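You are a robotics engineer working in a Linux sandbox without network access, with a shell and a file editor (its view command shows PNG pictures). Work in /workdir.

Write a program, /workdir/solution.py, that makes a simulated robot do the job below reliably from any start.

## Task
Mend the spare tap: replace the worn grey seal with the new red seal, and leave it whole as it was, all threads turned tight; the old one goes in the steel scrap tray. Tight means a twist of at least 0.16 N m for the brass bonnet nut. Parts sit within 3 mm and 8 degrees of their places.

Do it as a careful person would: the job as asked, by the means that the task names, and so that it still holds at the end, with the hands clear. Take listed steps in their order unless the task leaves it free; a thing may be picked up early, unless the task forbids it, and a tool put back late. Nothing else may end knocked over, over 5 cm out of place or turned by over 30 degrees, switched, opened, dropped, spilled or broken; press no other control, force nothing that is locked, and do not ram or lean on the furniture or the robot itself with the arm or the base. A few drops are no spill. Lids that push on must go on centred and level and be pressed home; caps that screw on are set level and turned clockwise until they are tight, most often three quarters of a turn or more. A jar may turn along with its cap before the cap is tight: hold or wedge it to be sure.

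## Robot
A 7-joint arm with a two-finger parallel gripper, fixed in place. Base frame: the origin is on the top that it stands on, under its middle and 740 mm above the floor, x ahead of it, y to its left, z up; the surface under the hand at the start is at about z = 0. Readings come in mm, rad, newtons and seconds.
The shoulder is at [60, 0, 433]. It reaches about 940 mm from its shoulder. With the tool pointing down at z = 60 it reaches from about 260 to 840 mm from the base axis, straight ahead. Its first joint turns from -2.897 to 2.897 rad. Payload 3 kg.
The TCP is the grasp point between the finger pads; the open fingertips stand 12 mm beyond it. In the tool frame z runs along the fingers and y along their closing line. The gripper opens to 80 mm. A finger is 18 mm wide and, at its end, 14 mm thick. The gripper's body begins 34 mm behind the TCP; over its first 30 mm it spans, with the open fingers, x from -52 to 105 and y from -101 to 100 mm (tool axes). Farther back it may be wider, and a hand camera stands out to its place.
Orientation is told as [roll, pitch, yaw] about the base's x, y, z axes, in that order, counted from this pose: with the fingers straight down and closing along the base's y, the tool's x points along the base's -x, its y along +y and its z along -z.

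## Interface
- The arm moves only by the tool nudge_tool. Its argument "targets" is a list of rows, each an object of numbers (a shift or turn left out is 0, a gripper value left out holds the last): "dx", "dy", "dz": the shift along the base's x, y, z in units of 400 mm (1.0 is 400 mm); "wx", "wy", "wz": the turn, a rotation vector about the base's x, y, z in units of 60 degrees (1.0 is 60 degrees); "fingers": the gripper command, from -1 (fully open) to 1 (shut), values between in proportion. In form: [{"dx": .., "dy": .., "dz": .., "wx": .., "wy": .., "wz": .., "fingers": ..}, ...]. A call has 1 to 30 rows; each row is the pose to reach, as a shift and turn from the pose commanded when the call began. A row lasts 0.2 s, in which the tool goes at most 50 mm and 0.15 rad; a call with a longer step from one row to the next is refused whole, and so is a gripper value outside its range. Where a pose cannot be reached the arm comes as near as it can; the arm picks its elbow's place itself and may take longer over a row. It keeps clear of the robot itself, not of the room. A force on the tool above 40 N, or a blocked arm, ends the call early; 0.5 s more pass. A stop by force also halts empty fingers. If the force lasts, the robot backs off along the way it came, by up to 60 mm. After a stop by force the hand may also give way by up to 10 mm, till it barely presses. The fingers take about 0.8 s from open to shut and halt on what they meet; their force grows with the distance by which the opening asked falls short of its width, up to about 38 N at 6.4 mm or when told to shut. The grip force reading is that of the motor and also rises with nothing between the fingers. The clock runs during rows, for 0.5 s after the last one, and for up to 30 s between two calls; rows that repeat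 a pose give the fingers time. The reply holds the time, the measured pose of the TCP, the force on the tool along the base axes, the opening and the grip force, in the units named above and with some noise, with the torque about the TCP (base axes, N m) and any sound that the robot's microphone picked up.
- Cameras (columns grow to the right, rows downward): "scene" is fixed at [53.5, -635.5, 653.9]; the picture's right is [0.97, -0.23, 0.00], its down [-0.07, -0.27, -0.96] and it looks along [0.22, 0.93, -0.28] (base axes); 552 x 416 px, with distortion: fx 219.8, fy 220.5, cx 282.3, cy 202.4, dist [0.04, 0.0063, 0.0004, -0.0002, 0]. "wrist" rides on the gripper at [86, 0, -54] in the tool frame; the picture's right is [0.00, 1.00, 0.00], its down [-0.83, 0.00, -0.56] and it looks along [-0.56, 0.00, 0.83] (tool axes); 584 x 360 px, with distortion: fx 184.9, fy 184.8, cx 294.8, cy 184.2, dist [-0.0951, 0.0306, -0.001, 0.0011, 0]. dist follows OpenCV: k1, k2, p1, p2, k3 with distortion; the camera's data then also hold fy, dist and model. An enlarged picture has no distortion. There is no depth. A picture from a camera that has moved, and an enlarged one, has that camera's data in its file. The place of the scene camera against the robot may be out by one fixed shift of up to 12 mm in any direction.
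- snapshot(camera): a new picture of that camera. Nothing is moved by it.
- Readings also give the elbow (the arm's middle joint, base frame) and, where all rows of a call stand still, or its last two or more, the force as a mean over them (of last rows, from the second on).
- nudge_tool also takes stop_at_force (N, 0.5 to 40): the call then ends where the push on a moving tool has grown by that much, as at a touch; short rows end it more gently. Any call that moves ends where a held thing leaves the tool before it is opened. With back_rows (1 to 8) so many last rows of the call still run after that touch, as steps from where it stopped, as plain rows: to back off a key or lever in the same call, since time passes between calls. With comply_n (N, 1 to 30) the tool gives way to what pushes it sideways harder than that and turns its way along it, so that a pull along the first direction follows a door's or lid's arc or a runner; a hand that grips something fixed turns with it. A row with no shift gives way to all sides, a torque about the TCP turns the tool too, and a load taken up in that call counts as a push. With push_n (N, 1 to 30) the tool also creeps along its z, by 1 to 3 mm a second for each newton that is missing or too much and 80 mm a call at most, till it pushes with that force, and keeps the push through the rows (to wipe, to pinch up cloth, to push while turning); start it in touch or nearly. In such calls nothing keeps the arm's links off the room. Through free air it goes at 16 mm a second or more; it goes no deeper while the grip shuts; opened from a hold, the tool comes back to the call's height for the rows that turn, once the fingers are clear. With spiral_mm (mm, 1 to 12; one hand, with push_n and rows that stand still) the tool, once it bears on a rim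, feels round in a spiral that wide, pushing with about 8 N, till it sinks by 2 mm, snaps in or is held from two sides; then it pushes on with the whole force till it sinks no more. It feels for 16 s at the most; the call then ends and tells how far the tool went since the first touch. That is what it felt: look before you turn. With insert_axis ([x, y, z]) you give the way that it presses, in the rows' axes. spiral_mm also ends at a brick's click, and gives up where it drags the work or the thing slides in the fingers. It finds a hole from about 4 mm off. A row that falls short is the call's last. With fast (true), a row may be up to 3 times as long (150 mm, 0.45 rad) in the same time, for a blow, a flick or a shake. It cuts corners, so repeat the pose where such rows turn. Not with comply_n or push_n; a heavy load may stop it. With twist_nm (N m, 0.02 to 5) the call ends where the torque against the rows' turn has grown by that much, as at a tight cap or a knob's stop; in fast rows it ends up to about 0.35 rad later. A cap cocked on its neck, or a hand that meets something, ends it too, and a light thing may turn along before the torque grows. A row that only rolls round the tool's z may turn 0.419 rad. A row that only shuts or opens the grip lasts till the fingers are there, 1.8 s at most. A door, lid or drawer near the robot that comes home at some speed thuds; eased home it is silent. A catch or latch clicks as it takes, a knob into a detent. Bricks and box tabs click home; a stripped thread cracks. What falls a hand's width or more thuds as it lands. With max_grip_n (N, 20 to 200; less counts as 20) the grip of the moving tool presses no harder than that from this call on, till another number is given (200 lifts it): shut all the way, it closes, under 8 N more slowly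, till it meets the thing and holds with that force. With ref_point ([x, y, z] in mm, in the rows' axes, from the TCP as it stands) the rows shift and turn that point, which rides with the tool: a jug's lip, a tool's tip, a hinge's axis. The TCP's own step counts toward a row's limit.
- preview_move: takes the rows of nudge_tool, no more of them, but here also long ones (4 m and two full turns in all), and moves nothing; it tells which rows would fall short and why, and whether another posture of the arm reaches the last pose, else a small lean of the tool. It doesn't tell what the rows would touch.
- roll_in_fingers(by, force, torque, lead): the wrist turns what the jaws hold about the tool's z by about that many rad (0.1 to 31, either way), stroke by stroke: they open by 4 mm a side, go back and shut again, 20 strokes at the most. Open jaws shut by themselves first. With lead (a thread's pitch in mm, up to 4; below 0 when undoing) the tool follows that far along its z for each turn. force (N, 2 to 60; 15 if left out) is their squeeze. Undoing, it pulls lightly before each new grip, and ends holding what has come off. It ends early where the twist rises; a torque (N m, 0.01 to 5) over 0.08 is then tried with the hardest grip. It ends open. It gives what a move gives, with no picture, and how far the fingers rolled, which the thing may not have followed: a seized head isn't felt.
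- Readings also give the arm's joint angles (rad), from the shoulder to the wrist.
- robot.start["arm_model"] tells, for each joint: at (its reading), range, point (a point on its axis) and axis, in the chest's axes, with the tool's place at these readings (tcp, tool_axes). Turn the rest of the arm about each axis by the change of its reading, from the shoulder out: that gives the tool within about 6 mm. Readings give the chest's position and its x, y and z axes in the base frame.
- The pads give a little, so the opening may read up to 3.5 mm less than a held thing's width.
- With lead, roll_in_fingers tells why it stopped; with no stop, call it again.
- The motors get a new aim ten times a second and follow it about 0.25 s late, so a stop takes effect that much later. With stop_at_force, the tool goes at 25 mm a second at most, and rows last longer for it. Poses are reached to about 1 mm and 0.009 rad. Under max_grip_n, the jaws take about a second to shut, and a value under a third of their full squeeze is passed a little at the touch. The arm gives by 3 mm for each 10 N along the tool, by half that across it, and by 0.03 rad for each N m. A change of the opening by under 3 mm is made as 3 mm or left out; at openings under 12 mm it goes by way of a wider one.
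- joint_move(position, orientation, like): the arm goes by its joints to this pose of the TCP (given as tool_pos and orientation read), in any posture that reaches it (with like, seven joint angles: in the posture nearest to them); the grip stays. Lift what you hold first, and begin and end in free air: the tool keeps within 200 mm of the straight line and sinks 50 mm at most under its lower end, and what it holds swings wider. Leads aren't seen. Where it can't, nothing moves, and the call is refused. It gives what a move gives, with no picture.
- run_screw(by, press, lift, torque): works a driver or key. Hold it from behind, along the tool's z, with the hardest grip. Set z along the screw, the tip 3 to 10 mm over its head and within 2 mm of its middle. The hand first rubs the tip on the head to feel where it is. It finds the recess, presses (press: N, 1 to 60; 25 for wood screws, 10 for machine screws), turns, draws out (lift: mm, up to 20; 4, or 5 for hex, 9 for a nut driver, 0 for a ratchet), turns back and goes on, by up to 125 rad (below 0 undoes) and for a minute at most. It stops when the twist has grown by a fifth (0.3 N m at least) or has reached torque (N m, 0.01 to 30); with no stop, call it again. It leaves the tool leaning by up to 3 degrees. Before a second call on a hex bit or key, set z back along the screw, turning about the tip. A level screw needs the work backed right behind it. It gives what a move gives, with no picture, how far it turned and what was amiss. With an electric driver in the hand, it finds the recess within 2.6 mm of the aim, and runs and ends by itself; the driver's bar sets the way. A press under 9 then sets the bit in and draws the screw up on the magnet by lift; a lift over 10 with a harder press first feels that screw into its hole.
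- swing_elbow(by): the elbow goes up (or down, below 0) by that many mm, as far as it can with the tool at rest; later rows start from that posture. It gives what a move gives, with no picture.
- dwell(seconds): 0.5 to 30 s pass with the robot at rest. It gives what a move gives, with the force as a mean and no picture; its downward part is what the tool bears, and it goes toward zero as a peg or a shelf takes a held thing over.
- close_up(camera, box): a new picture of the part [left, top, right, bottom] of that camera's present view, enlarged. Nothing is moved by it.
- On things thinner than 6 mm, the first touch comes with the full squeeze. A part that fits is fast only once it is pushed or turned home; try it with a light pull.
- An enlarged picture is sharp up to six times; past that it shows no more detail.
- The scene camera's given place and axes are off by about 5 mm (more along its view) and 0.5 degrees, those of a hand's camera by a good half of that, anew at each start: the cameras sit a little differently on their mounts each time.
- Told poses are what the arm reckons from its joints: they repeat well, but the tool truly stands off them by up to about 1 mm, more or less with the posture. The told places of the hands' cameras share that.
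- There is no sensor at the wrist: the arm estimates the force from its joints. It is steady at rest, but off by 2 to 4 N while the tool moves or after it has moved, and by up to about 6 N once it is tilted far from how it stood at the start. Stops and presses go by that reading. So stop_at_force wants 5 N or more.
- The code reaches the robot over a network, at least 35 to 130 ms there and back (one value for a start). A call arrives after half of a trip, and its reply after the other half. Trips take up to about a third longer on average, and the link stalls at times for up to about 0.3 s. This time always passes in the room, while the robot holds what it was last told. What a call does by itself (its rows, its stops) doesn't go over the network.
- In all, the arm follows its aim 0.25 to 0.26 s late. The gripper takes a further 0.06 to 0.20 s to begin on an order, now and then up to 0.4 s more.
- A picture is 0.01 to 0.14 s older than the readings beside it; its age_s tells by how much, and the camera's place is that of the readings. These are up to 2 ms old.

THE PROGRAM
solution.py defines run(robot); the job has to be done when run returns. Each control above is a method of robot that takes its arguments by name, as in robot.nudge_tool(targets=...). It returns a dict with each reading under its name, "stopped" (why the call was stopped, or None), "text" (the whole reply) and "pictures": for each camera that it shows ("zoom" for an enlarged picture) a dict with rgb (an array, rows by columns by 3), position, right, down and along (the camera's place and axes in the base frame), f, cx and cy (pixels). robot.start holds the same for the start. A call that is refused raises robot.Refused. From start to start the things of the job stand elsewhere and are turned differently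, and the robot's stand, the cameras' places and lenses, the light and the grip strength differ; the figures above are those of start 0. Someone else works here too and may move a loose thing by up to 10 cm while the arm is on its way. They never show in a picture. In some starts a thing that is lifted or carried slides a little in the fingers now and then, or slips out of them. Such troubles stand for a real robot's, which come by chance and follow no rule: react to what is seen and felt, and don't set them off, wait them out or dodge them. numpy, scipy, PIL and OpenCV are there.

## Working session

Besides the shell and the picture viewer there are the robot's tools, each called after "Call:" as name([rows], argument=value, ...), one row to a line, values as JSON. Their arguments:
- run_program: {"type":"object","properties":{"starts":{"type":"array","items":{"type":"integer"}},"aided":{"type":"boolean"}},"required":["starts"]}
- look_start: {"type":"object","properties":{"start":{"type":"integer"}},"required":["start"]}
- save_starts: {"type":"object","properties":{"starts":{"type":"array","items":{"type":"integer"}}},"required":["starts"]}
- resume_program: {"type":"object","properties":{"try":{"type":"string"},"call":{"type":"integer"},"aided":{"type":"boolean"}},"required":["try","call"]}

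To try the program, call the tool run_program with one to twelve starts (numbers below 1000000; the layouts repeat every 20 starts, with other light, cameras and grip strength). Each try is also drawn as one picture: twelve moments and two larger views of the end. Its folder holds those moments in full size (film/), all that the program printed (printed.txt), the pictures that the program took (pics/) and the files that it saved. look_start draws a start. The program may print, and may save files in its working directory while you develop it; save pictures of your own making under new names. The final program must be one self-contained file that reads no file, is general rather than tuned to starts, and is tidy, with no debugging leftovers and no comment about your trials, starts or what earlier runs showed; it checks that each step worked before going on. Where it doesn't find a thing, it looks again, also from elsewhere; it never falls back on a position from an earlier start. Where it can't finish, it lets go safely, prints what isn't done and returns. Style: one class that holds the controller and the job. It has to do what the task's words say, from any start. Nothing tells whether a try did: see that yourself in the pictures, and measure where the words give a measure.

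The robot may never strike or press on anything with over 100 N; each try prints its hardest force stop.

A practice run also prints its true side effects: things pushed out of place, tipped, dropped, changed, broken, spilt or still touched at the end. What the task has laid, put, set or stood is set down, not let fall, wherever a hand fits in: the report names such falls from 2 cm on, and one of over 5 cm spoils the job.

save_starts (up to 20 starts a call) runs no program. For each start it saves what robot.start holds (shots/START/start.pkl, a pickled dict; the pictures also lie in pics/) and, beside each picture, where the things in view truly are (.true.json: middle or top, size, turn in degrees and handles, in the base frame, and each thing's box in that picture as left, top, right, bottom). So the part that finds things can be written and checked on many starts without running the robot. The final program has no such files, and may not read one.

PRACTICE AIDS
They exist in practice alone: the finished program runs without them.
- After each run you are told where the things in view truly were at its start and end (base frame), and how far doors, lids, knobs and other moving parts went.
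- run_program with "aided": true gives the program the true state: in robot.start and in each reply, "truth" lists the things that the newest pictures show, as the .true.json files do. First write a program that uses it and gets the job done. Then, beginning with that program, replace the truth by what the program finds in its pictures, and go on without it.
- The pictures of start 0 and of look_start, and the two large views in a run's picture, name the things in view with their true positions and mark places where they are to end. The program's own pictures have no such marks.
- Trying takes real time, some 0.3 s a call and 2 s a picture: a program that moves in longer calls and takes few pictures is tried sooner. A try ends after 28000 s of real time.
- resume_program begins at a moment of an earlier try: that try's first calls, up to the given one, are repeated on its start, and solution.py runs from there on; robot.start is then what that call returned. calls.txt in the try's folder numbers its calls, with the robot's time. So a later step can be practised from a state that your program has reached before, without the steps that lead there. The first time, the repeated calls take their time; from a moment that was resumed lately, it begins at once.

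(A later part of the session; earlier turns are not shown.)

```bash
cd /workdir && f(){ sed 's/stops so far: [0-9]*, the hardest at [0-9]* N//; s/stopped in row \([0-9]*\): the force on the tool changed.*/touch\1/; s/stopped in row \([0-9]*\): the force on the tool passed its limit at \([0-9]*\).*/STOP row\1 \2N/; s/q \[[^]]*\]//; s/stopped in row \([0-9]*\): the held thing left.*/LEFT\1/' | cut -c1-130; }; for r in 102 105 106; do grep -B1 "passed its limit" runs/021_start$r/trace.txt | f; done; echo; grep -B22 "^EVENT 128" runs/021_start102/trace.txt | f; grep -B22 "^EVENT 128" runs/021_start105/trace.txt | f | head -12;  tail -22 runs/021_start106/trace.txt | f | grep "^[0-9]"; grep -h "close_on.* w 2[0-9]" runs/021*/trace.txt | f | awk '{print $10,$11,$12,$13}' | tr '\n' '|'
```

```text
372 push [293.8, -272.7, 113.4] F [-1.1, 1.1, 14.1] w 16.8 0.1 
374 ease_off [293.2, -272.2, 113.7] F [-0.4, 0.3, 0.4] w 16.6 0.0   STOP row5 40N
--
422 push [292.4, -271.7, 112.9] F [-0.5, 1.6, 13.6] w 16.6 0.0  
423 ease_off [291.9, -271.7, 113.2] F [-0.2, 0.8, 0.8] w 16.8 0.0   STOP row6 52N
--
693 push [293.5, -272.8, 113.3] F [1.8, -0.7, 8.4] w 17.2 0.0  
695 ease_off [293.1, -272.9, 113.4] F [1.2, 0.4, 1.5] w 17.2 0.0   STOP row6 58N
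696 ease_off [293.1, -272.8, 113.8] F [0.2, -0.2, 0.2] w 17.2 0.1   STOP row2 40N
--
742 push [294.4, -273.1, 113.3] F [0.5, 0.8, 14.3] w 17.6 0.0  
744 ease_off [294.0, -272.8, 113.5] F [0.9, 0.0, 1.6] w 17.6 0.1   STOP row6 40N
--
773 lower/slide [294.1, -272.5, 131.9] F [0.0, 0.7, 2.1] w 17.6 0.0  
775 lower/slide [294.3, -272.2, 130.1] F [1.4, -0.4, -0.3] w 17.6 0.1   STOP row5 40N
560 push [399.1, -307.7, 113.0] F [-1.6, 3.3, 18.3] w 16.9 0.3 
562 ease_off [398.1, -307.4, 113.3] F [0.5, 0.3, 0.5] w 16.8 0.0   STOP row6 42N
--
752 push [399.7, -307.4, 112.8] F [-0.2, 2.4, 14.9] w 17.2 0.1  
754 ease_off [399.5, -307.7, 113.0] F [0.1, 0.4, 0.7] w 17.2 0.1   STOP row6 40N
--
801 push [399.6, -307.2, 113.0] F [-2.2, -0.5, 14.5] w 16.8 0.1  
803 ease_off [399.9, -307.1, 113.0] F [-1.4, 0.0, 3.1] w 16.9 0.5   STOP row6 49N
--
851 push [399.0, -307.3, 112.9] F [-2.1, 0.4, 14.7] w 16.9 0.1  
853 ease_off [397.9, -306.5, 113.1] F [-0.7, -0.1, 1.1] w 16.9 0.1   STOP row6 40N
405 ease_off [264.6, 448.9, 113.4] F [1.1, -0.2, 6.5] w 17.0 0.2 
407 ease_off [264.7, 448.7, 113.4] F [0.0, -0.2, 2.6] w 17.0 0.1   STOP row6 40N

438 go/slide [294.3, -271.8, 150.1] F [-0.6, -0.1, -0.5] w 36.9 0.1  
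440 go/slide [295.0, -272.1, 121.8] F [-0.4, 0.3, 0.9] w 36.9 0.1  
441 close_on/fingers [294.9, -272.5, 121.9] F [-1.5, -0.6, 1.5] w 25.8 4.9  
443 slide [294.8, -271.8, 136.4] F [-0.2, 1.6, 0.2] w 25.8 5.4  
445 lower/slide [295.8, -272.7, 123.9] F [0.7, 0.8, 0.3] w 25.8 5.9  
447 lower/slide [296.0, -272.8, 122.4] F [1.0, 1.0, 0.4] w 25.8 5.4   touch7
448 release/fingers [296.0, -272.7, 122.3] F [0.7, 1.3, 0.8] w 36.8 0.1  
449 release/go/slide [295.0, -272.0, 153.9] F [1.2, 0.5, 2.3] w 36.8 0.1  
450 fingers [295.0, -272.0, 153.8] F [1.2, 0.4, 2.3] w 16.8 0.0  
452 lower/slide [294.0, -272.9, 131.1] F [-0.8, 0.1, 2.1] w 16.8 0.1  
453 lower/slide [293.9, -272.9, 130.9] F [-1.1, -1.0, 1.9] w 16.8 0.1   touch3
455 push [293.7, -272.7, 130.7] F [-2.0, -0.6, 5.1] w 16.9 0.1  
456 push [293.7, -272.5, 129.9] F [-3.1, 0.6, 10.8] w 16.8 0.1  
457 push [293.4, -272.4, 129.5] F [-3.2, 2.1, 17.0] w 16.8 0.1  
459 push [293.4, -272.5, 129.4] F [-3.7, 2.6, 19.5] w 16.8 0.1  
460 push [293.4, -272.5, 129.2] F [-4.8, 3.9, 25.9] w 16.8 0.2  
461 push [293.4, -272.5, 129.1] F [-4.5, 3.2, 31.3] w 16.8 0.0  
463 push [293.4, -272.5, 128.9] F [-5.4, 4.4, 37.1] w 16.8 0.0  
464 ease_off [293.0, -272.2, 129.9] F [-1.6, -1.3, 10.5] w 16.8 0.2  
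466 ease_off [292.2, -271.2, 131.6] F [-0.6, 1.3, 2.7] w 16.8 0.1  
468 go/slide [293.9, -272.3, 149.5] F [-0.9, 3.0, 1.9] w 16.8 0.0  
469 fingers [293.9, -272.3, 149.4] F [-0.9, 3.0, 1.9] w 36.8 0.0  
EVENT 128.9/37/7 112.0 0
582 slide [400.6, -307.6, 136.4] F [-0.3, 0.4, 0.4] w 26.0 2.7  
584 lower/slide [400.9, -307.6, 124.5] F [-1.2, -1.1, 0.8] w 26.0 3.0  
586 lower/slide [401.1, -307.9, 121.4] F [0.3, -1.0, 4.1] w 25.9 2.8  
587 release/fingers [401.0, -307.9, 121.3] F [-0.6, -0.3, 0.3] w 36.9 0.0  
588 release/go/slide [401.7, -308.1, 150.7] F [-1.6, 0.0, 0.8] w 36.9 0.1  
589 release/go/slide [401.8, -308.1, 153.2] F [-0.4, -0.2, 0.9] w 36.9 0.0  
590 fingers [401.8, -308.1, 153.1] F [-0.2, -0.2, 1.0] w 16.9 0.1  
592 lower/slide [400.6, -307.7, 132.0] F [-1.3, 1.0, 0.9] w 16.9 0.0  
594 lower/slide [400.4, -307.3, 130.5] F [-1.4, 0.3, 1.5] w 16.9 0.1   touch4
595 push [400.3, -307.3, 130.1] F [-2.6, 1.3, 6.1] w 16.9 0.0  
596 push [400.4, -307.6, 129.8] F [-3.5, 1.9, 8.6] w 16.9 0.1  
598 push [400.3, -307.7, 129.5] F [-4.7, 3.7, 14.2] w 16.9 0.0  
528 slide [265.1, 449.8, 120.9] F [0.2, 1.4, -9.8] w 26.2 18.7  
530 fingers [265.2, 450.0, 121.1] F [0.0, 1.0, 0.3] w 37.3 0.0  
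531 go/slide [265.6, 450.3, 153.0] F [-0.2, 1.6, 0.4] w 37.3 0.0  
532 go/slide [265.4, 450.8, 149.7] F [0.1, 0.5, 0.7] w 37.3 0.1  
534 go/slide [265.4, 450.6, 119.8] F [0.4, 0.6, 1.4] w 37.3 0.0  
536 close_on/fingers [265.3, 450.5, 119.9] F [-0.1, 0.0, 1.7] w 26.2 3.2  
537 slide [264.9, 450.5, 131.9] F [0.7, -0.3, 0.6] w 25.3 0.1   LEFT7
w 26.6 43.3 |w 26.8 43.1 |w 25.6 5.7 |w 25.8 5.1 |w 25.8 4.9 |w 25.8 4.8 |w 25.8 5.8 |w 25.8 5.4 |w 25.5 6.9 LEFT1|w 25.8 0.4 LEFT1|w 27.4 12.3 |w 27.4 12.1 |w 27.4 11.8 |w 26.7 34.8 |w 27.0 35.2 |w 26.1 3.2 |w 25.7 4.8 |w 26.0 3.6 |w 26.7 5.6 |w 25.9 2.5 |w 22.4 22.7 |w 26.3 4.5 |w 25.9 2.9 |w 25.0 5.3 |w 25.9 3.0 |w 25.7 2.4 |w 26.9 32.2 |w 27.0 31.8 |w 26.1 2.7 |w 25.9 2.6 |w 26.1 2.7 |w 26.2 3.2 |
```

```bash
cd /workdir && ls dev && wc -l dev/*.py && sed -n 1,330p dev/main.py
```

```text
aided1.py
aided2.py
ba.py
build.sh
data.py
debug.py
dims.py
dims2.py
e1.py
e10.py
e2.py
e3.py
e4.py
e5.py
e6.py
e7.py
e8.py
e9.py
fit.py
fiterr.py
grid.py
lib.py
main.py
mk.sh
off.py
x1.py
   226 dev/aided1.py
   302 dev/aided2.py
    41 dev/ba.py
    28 dev/data.py
   118 dev/debug.py
    48 dev/dims.py
    38 dev/dims2.py
    12 dev/e1.py
    16 dev/e10.py
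    24 dev/e2.py
    17 dev/e3.py
    27 dev/e4.py
    24 dev/e5.py
    28 dev/e6.py
    25 dev/e7.py
    34 dev/e8.py
    26 dev/e9.py
   129 dev/fit.py
    27 dev/fiterr.py
    18 dev/grid.py
   105 dev/lib.py
   894 dev/main.py
    37 dev/off.py
    21 dev/x1.py
  2265 total
"""Mend the spare tap: strip it, change the seal and build it up again.

Lengths are in mm and angles in rad. Poses are 4 x 4 frames in the base frame.
The hand's frame lies at the TCP, with z up the fingers, y along their closing
line and x pointing away from the wrist camera. A part's frame lies in the
middle of its underside, with x along the spout once the part is on the tap.
"""

from types import SimpleNamespace

import cv2
import numpy as np
from numpy.linalg import inv, norm
from scipy.ndimage import gaussian_filter1d
from scipy.optimize import least_squares
from scipy.spatial import ConvexHull
from scipy.spatial.transform import Rotation


def frame(position=(0, 0, 0), yaw=0.0, pitch=0.0):
    pose = np.eye(4)
    pose[:3, :3] = Rotation.from_euler("ZY", [yaw, pitch]).as_matrix()
    pose[:3, 3] = position
    return pose


def twisted(pose, shift=(0, 0, 0), turn=(0, 0, 0), pivot=None):
    """The pose turned by a rotation vector about a point, then shifted."""
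    pivot = pose[:3, 3] if pivot is None else pivot
    motion = np.eye(4)
    motion[:3, :3] = Rotation.from_rotvec(turn).as_matrix()
    motion[:3, 3] = shift + pivot - motion[:3, :3] @ pivot
    return motion @ pose


def raised(pose, height):
    return frame((0, 0, height)) @ pose


def apply(pose, points):
    return np.asarray(points, float) @ pose[:3, :3].T + pose[:3, 3]


def turn_between(first, second):
    return Rotation.from_matrix(second[:3, :3] @ first[:3, :3].T).as_rotvec()


def yaw_of(pose):
    return np.arctan2(pose[1, 0] - pose[0, 1], pose[0, 0] + pose[1, 1])


def tilt_of(pose):
    return np.arccos(np.clip(pose[2, 2], -1, 1))


def wrap(angle):
    return (angle + np.pi) % (2 * np.pi) - np.pi


def circle(radius, z, count=48):
    angles = np.linspace(0, 2 * np.pi, count, endpoint=False)
    return np.c_[radius * np.cos(angles), radius * np.sin(angles), np.full(count, z)]


def lattice(xs, ys, zs):
    return np.stack(np.meshgrid(xs, ys, zs, indexing="ij"), -1).reshape(-1, 3).astype(float)


def solid(colour, points):
    """A convex piece of one colour, given by its corners."""
    planes = np.unique(ConvexHull(points).equations.round(6), axis=0)
    return SimpleNamespace(colour=colour, points=np.asarray(points, float), planes=planes)


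def lathed(colour, *profile):
    return solid(colour, np.vstack([circle(radius, z) for radius, z in profile]))


def block(colour, xs, ys, zs):
    return solid(colour, lattice(xs, ys, zs))


def part(seat, grasp, pieces, keyed=False, opening=None, squeeze=0):
    """seat: height of its underside on the tap; grasp: height of the TCP over that."""
    radius = pieces[0].points[:, 0].max()
    return SimpleNamespace(
        seat=seat, grasp=grasp, pieces=pieces, keyed=keyed, squeeze=squeeze, radius=radius,
        opening=opening or 2 * radius + 22, height=max(p.points[:, 2].max() for p in pieces))


SEAL_PROFILE = (13.5, 0), (13.9, 0.4), (13.9, 8.4), (13.5, 8.8)
PARTS = {
    "handle": part(153, 14, [
        lathed("black", (17.8, 0), (17.8, 21.5), (17.1, 23.1), (15.6, 23.7)),
        block("black", (10, 80.2), (-6.1, 6.1), (16.5, 21.7))], keyed=True),
    "shroud": part(67, 70, [lathed("black", (26.3, 0), (26.3, 75.4), (24.7, 79.2), (19, 82.1))]),
    "nut": part(79, 56, [
        lathed("brass", (21.8, 0), (21.8, 62), (21.1, 62.8)),
        lathed("brass", (22.5, 30), (22.5, 57))]),
    "cartridge": part(101, 34, [
        lathed("blue", (13.8, 0), (13.8, 34.9), (12.7, 35.9)),
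        lathed("blue", (8.3, 35), (8.3, 39.8)),
        block("brass", (-4.3, 4.3), (-4.3, 4.3), (39.8, 65.2)),
        block("white", (-17.4, -13), (-2.2, 2.2), (1, 22.7))], keyed=True),
    "old seal": part(92, 13, [lathed("grey", *SEAL_PROFILE)], opening=36),
    "new seal": part(92, 13, [lathed("red", *SEAL_PROFILE)], opening=37, squeeze=25.5),
}
TAP_BODY = [
    lathed("black", (26.5, 22), (26.5, 67)),
    solid("black", [(x, y, z + dz) for x, z in ((20, 48), (132, 116)) for y in (-10, 10)
                    for dz in (-12, 12)]),
    lathed("brass", (22.5, 67), (22.5, 79)),
    lathed("brass", (18.5, 79), (18.5, 92)),
    lathed("brass", (5.5, 92), (5.5, 111)),
    block("brass", (-18, -14.3), (-5, 5), (92, 110)),
]
DOTS = np.array([[-5, -5, 177.5], [-5, 5, 177.5]])
FINGERTIP = 12.5
TIGHT = 0.4
SHOULDER = np.array([60.0, 0.0, 433.0])
WRIST_MIDDLE = -0.785


class TapRepair:
    """The controller and the job.

    A LookupError means that a part is not where it was thought to be, and leads
    to a search and another attempt. A RuntimeError ends the job.
    """

    def __init__(self, robot):
        self.robot = robot
        self.read(robot.start)
        self.aim = self.hand.copy()
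        self.lens = self.view(robot.start["pictures"]["wrist"], on_wrist=False)
        self.mount = inv(self.hand) @ self.lens.camera
        self.tap = self.tray = self.leaflet = self.heading = self.keyed_heading = None
        self.places = {}
        self.held = self.grip = None
        self.nut_undone = False

    # ------------------------------------------------------------------ moving

    def read(self, reply):
        self.reply = reply
        self.stopped = reply.get("stopped") or ""
        self.hand = np.eye(4)
        self.hand[:3, :3] = Rotation.from_euler("xyz", reply["orientation"]).as_matrix()
        self.hand[:3, 3] = reply["tool_pos"]
        return reply

    def moved(self, reply, goal):
        """Takes in the reply to a move and keeps track of the commanded pose."""
        self.read(reply)
        self.aim = self.hand.copy()
        if goal is not None and not self.stopped:
            kept = abs(goal[:3, 3] - self.hand[:3, 3]) < 1.3
            self.aim[:3, 3] = np.where(kept, goal[:3, 3], self.hand[:3, 3])
            if norm(turn_between(goal, self.hand)) < 0.02:
                self.aim[:3, :3] = goal[:3, :3]
        if self.held and ("left the tool" in self.stopped
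                          or reply["width"] < 2 * PARTS[self.held].radius - 6):
            raise LookupError(f"the {self.held} slipped")

    def nudge(self, poses, opening=None, **options):
        rows = []
        for pose in poses:
            step = np.r_[(pose[:3, 3] - self.aim[:3, 3]) / 400, turn_between(self.aim, pose) * 3 / np.pi]
            rows.append(dict(zip(("dx", "dy", "dz", "wx", "wy", "wz"), step.tolist())))
            if opening is not None:
                rows[-1]["fingers"] = float(np.clip(1 - opening / 40, -1, 1))
        self.moved(self.robot.nudge_tool(targets=rows, **options), poses[-1])

    def slide(self, goal, step=30, turn=None, **options):
        """Goes straight to a pose; False if something stopped the hand on the way."""
        shift = goal[:3, 3] - self.aim[:3, 3]
        turn = turn_between(self.aim, goal) if turn is None else turn
        count = int(max(norm(shift) / step, norm(turn) / 0.1)) + 1
        poses = [twisted(self.aim, shift * k / count, turn * k / count) for k in range(1, count + 1)]
        for first in range(0, count, 25):
            self.nudge(poses[first:first + 25], **options)
            if self.stopped or norm(self.hand[:3, 3] - poses[first:first + 25][-1][:3, 3]) > 15:
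                return False
        return True

    def go(self, goal, **options):
        """Goes straight to a pose through free air."""
        for _ in range(2):
            if not self.slide(goal, **options):
                raise RuntimeError("the hand was held up on its way")
            if norm(self.aim[:3, 3] - goal[:3, 3]) < 0.1:
                return

    def rise(self, height):
        self.go(raised(self.aim, height), step=15)

    def fingers(self, opening):
        self.nudge([self.aim], opening)

    def lower(self, goal, beyond=3.0):
        """Comes down on a pose at which contact is expected, and stops at the touch."""
        if self.aim[2, 3] > goal[2, 3] + 3:
            if not self.slide(raised(goal, 2.5), step=2.5, stop_at_force=8):
                return
        self.slide(raised(goal, -beyond), step=0.6, stop_at_force=6)

    def push(self, home, least):
        """Presses down in small steps, giving way sideways, till the hand stands at this height with this force."""
        for _ in range(45):
            height, force = self.hand[2, 3], np.array(self.reply["wrist_force"])
            step = np.r_[0.1 * (force[:2] - np.clip(force[:2], -1, 1)), -1.2 if height < home + 3 else -2.0]
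            self.nudge([twisted(self.aim, step * k / 4) for k in range(1, 5)])
            stalled, force = height - self.hand[2, 3] < 0.45, self.reply["wrist_force"][2]
            if self.stopped or force > 34 or "snap" in self.reply["text"] or (
                    stalled and force > least and self.hand[2, 3] < home + 2):
                break
        return self.hand[2, 3] < home + 2

    def ease_off(self):
        """Takes the load off the hand."""
        for _ in range(8):
            load = self.reply["wrist_force"][2]
            if load < 4 and not self.stopped:
                return
            self.nudge([raised(self.aim, max(0.3 * load, 1) * k / 6) for k in range(1, 7)])

    def roll(self, by, **options):
        self.moved(self.robot.roll_in_fingers(by=by, lead=float(np.copysign(2, by)), force=30, **options), None)
        return self.stopped

    def turn_back(self):
        """Brings the hand over the tap back to its working heading, the way round that the wrist can go."""
        goal = self.upright([*self.tap[:2, 3], self.hand[2, 3]], self.heading)
        way = self.reply["joint angles"][6] - self.posture(goal)[6]
        way += wrap(self.heading - yaw_of(self.aim) - way)
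        self.slide(goal, turn=np.array([0, 0, way]))
        self.go(goal)

    @staticmethod
    def bearing(position):
        """Azimuth and distance from the arm's first axis."""
        x, y = np.asarray(position)[:2] - SHOULDER[:2]
        return np.arctan2(y, x), np.hypot(x, y)

    def wrist_swing(self, position, heading):
        """How far the last joint stands from the middle of its range."""
        return wrap(self.bearing(position)[0] - heading - WRIST_MIDDLE)

    def posture(self, hand):
        """Joint angles for a pose with the whole arm in one upright plane, or None."""
        upper_arm, forearm, hand_length, hand_offset = 326.6, 392.8, 207.0, 88.0
        azimuth, distance = self.bearing(hand[:3, 3])
        lean = np.arctan2(hand[0, 2] * np.cos(azimuth) + hand[1, 2] * np.sin(azimuth), hand[2, 2])
        out = distance + hand_length * np.sin(lean) - hand_offset * np.cos(lean)
        up = hand[2, 3] - SHOULDER[2] + hand_length * np.cos(lean) + hand_offset * np.sin(lean)
        span = np.hypot(out, up)
        if not 225 < span < 708:
            return None
        elbow = np.pi + 0.467 - np.arccos((upper_arm**2 + forearm**2 - span**2) / (2 * upper_arm * forearm))
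        shoulder = np.arctan2(out, up) - 0.255 - np.arccos(
            (upper_arm**2 + span**2 - forearm**2) / (2 * upper_arm * span))
        wrist = np.pi - shoulder - elbow + lean
        if wrist < -0.52 or abs(shoulder) > 1.68:
            return None
        swing = self.wrist_swing(hand[:3, 3], yaw_of(hand))
        return [azimuth, shoulder, 0.0, elbow, 0.0, wrist, WRIST_MIDDLE + swing]

    def upright(self, position, heading):
        """The pose nearest to fingers down that the arm can take at a place."""
        azimuth = self.bearing(position)[0]
        across = np.array([-np.sin(azimuth), np.cos(azimuth), 0])
        for lean in sorted(np.arange(-8, 15) * 0.05, key=abs):
            hand = twisted(frame(position, heading), turn=across * lean)
            if self.posture(hand):
                return hand
        raise RuntimeError("a place is out of the arm's reach")

    def jump(self, goal):
        """Goes to a nearby pose by the joints, which keeps the elbow up."""
        angles = Rotation.from_matrix(goal[:3, :3]).as_euler("xyz")
        try:
            self.moved(self.robot.joint_move(
                position=goal[:3, 3].tolist(), orientation=angles.tolist(),
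                like=[float(angle) for angle in self.posture(goal)]), goal)
        except self.robot.Refused:
            self.moved(self.robot.swing_elbow(by=300), None)
            way = self.reply["joint angles"][6] - self.posture(goal)[6]
            way += wrap(yaw_of(goal) - yaw_of(self.aim) - way)
            self.slide(goal, turn=np.array([0, 0, way]))
            self.go(goal)
        if self.stopped:
            raise RuntimeError("the arm was held up on its way")

    def travel(self, goal, opening=None):
        """Goes up as far as needed, across and down to a pose in free air."""
        swivel = abs(self.reply["joint angles"][2])
        if swivel > 0.3:
            self.go(self.upright(self.aim[:3, 3] + [0, 0, min(40 * swivel**2, 55)], yaw_of(self.aim)))
            self.jump(self.aim)
        ends = np.array([[*self.bearing(pose[:3, 3]), self.wrist_swing(pose[:3, 3], yaw_of(pose))]
                         for pose in (self.aim, goal)])
        legs = int(norm(goal[:2, 3] - self.aim[:2, 3]) / 160) + 1
        obstacles = self.obstacles()
        for z in np.arange(max(self.aim[2, 3], goal[2, 3]), 520, 8):
            path = [self.upright([SHOULDER[0] + distance * np.cos(azimuth), distance * np.sin(azimuth), z],
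                                 azimuth - swing - WRIST_MIDDLE)
                    for azimuth, distance, swing in np.linspace(*ends, 16 * legs + 1)]
            width = max(self.reply["width"], opening or 0)
            if all(self.clearance(obstacles, pose, width, self.held) > 11 for pose in path):
                break
        if z > self.aim[2, 3] + 1:
            self.go(path[0])
        for pose in path[16::16]:
            self.jump(pose)
        if opening is not None or not np.allclose(self.aim, goal, atol=0.01):
            self.go(goal, opening=opening)

    # ----------------------------------------------------------- keeping clear

    def on_tap(self, name):
        place = self.places.get(name)
        return place is not None and place[2, 3] > 50 and norm(place[:2, 3] - self.tap[:2, 3]) < 15

    def obstacles(self, without=()):
        """Points on the tops of all that stands on the table."""
        points = [lattice(np.linspace(-200, 150, 24), np.linspace(-130, 210, 24), [100]),
                  circle(95, 480) + [SHOULDER[0], 0, 0]]
        if self.tap is not None:
            spout = np.linspace([30, 0, 68], [135, 0, 128], 10)
            points += [apply(self.tap, np.vstack([
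```

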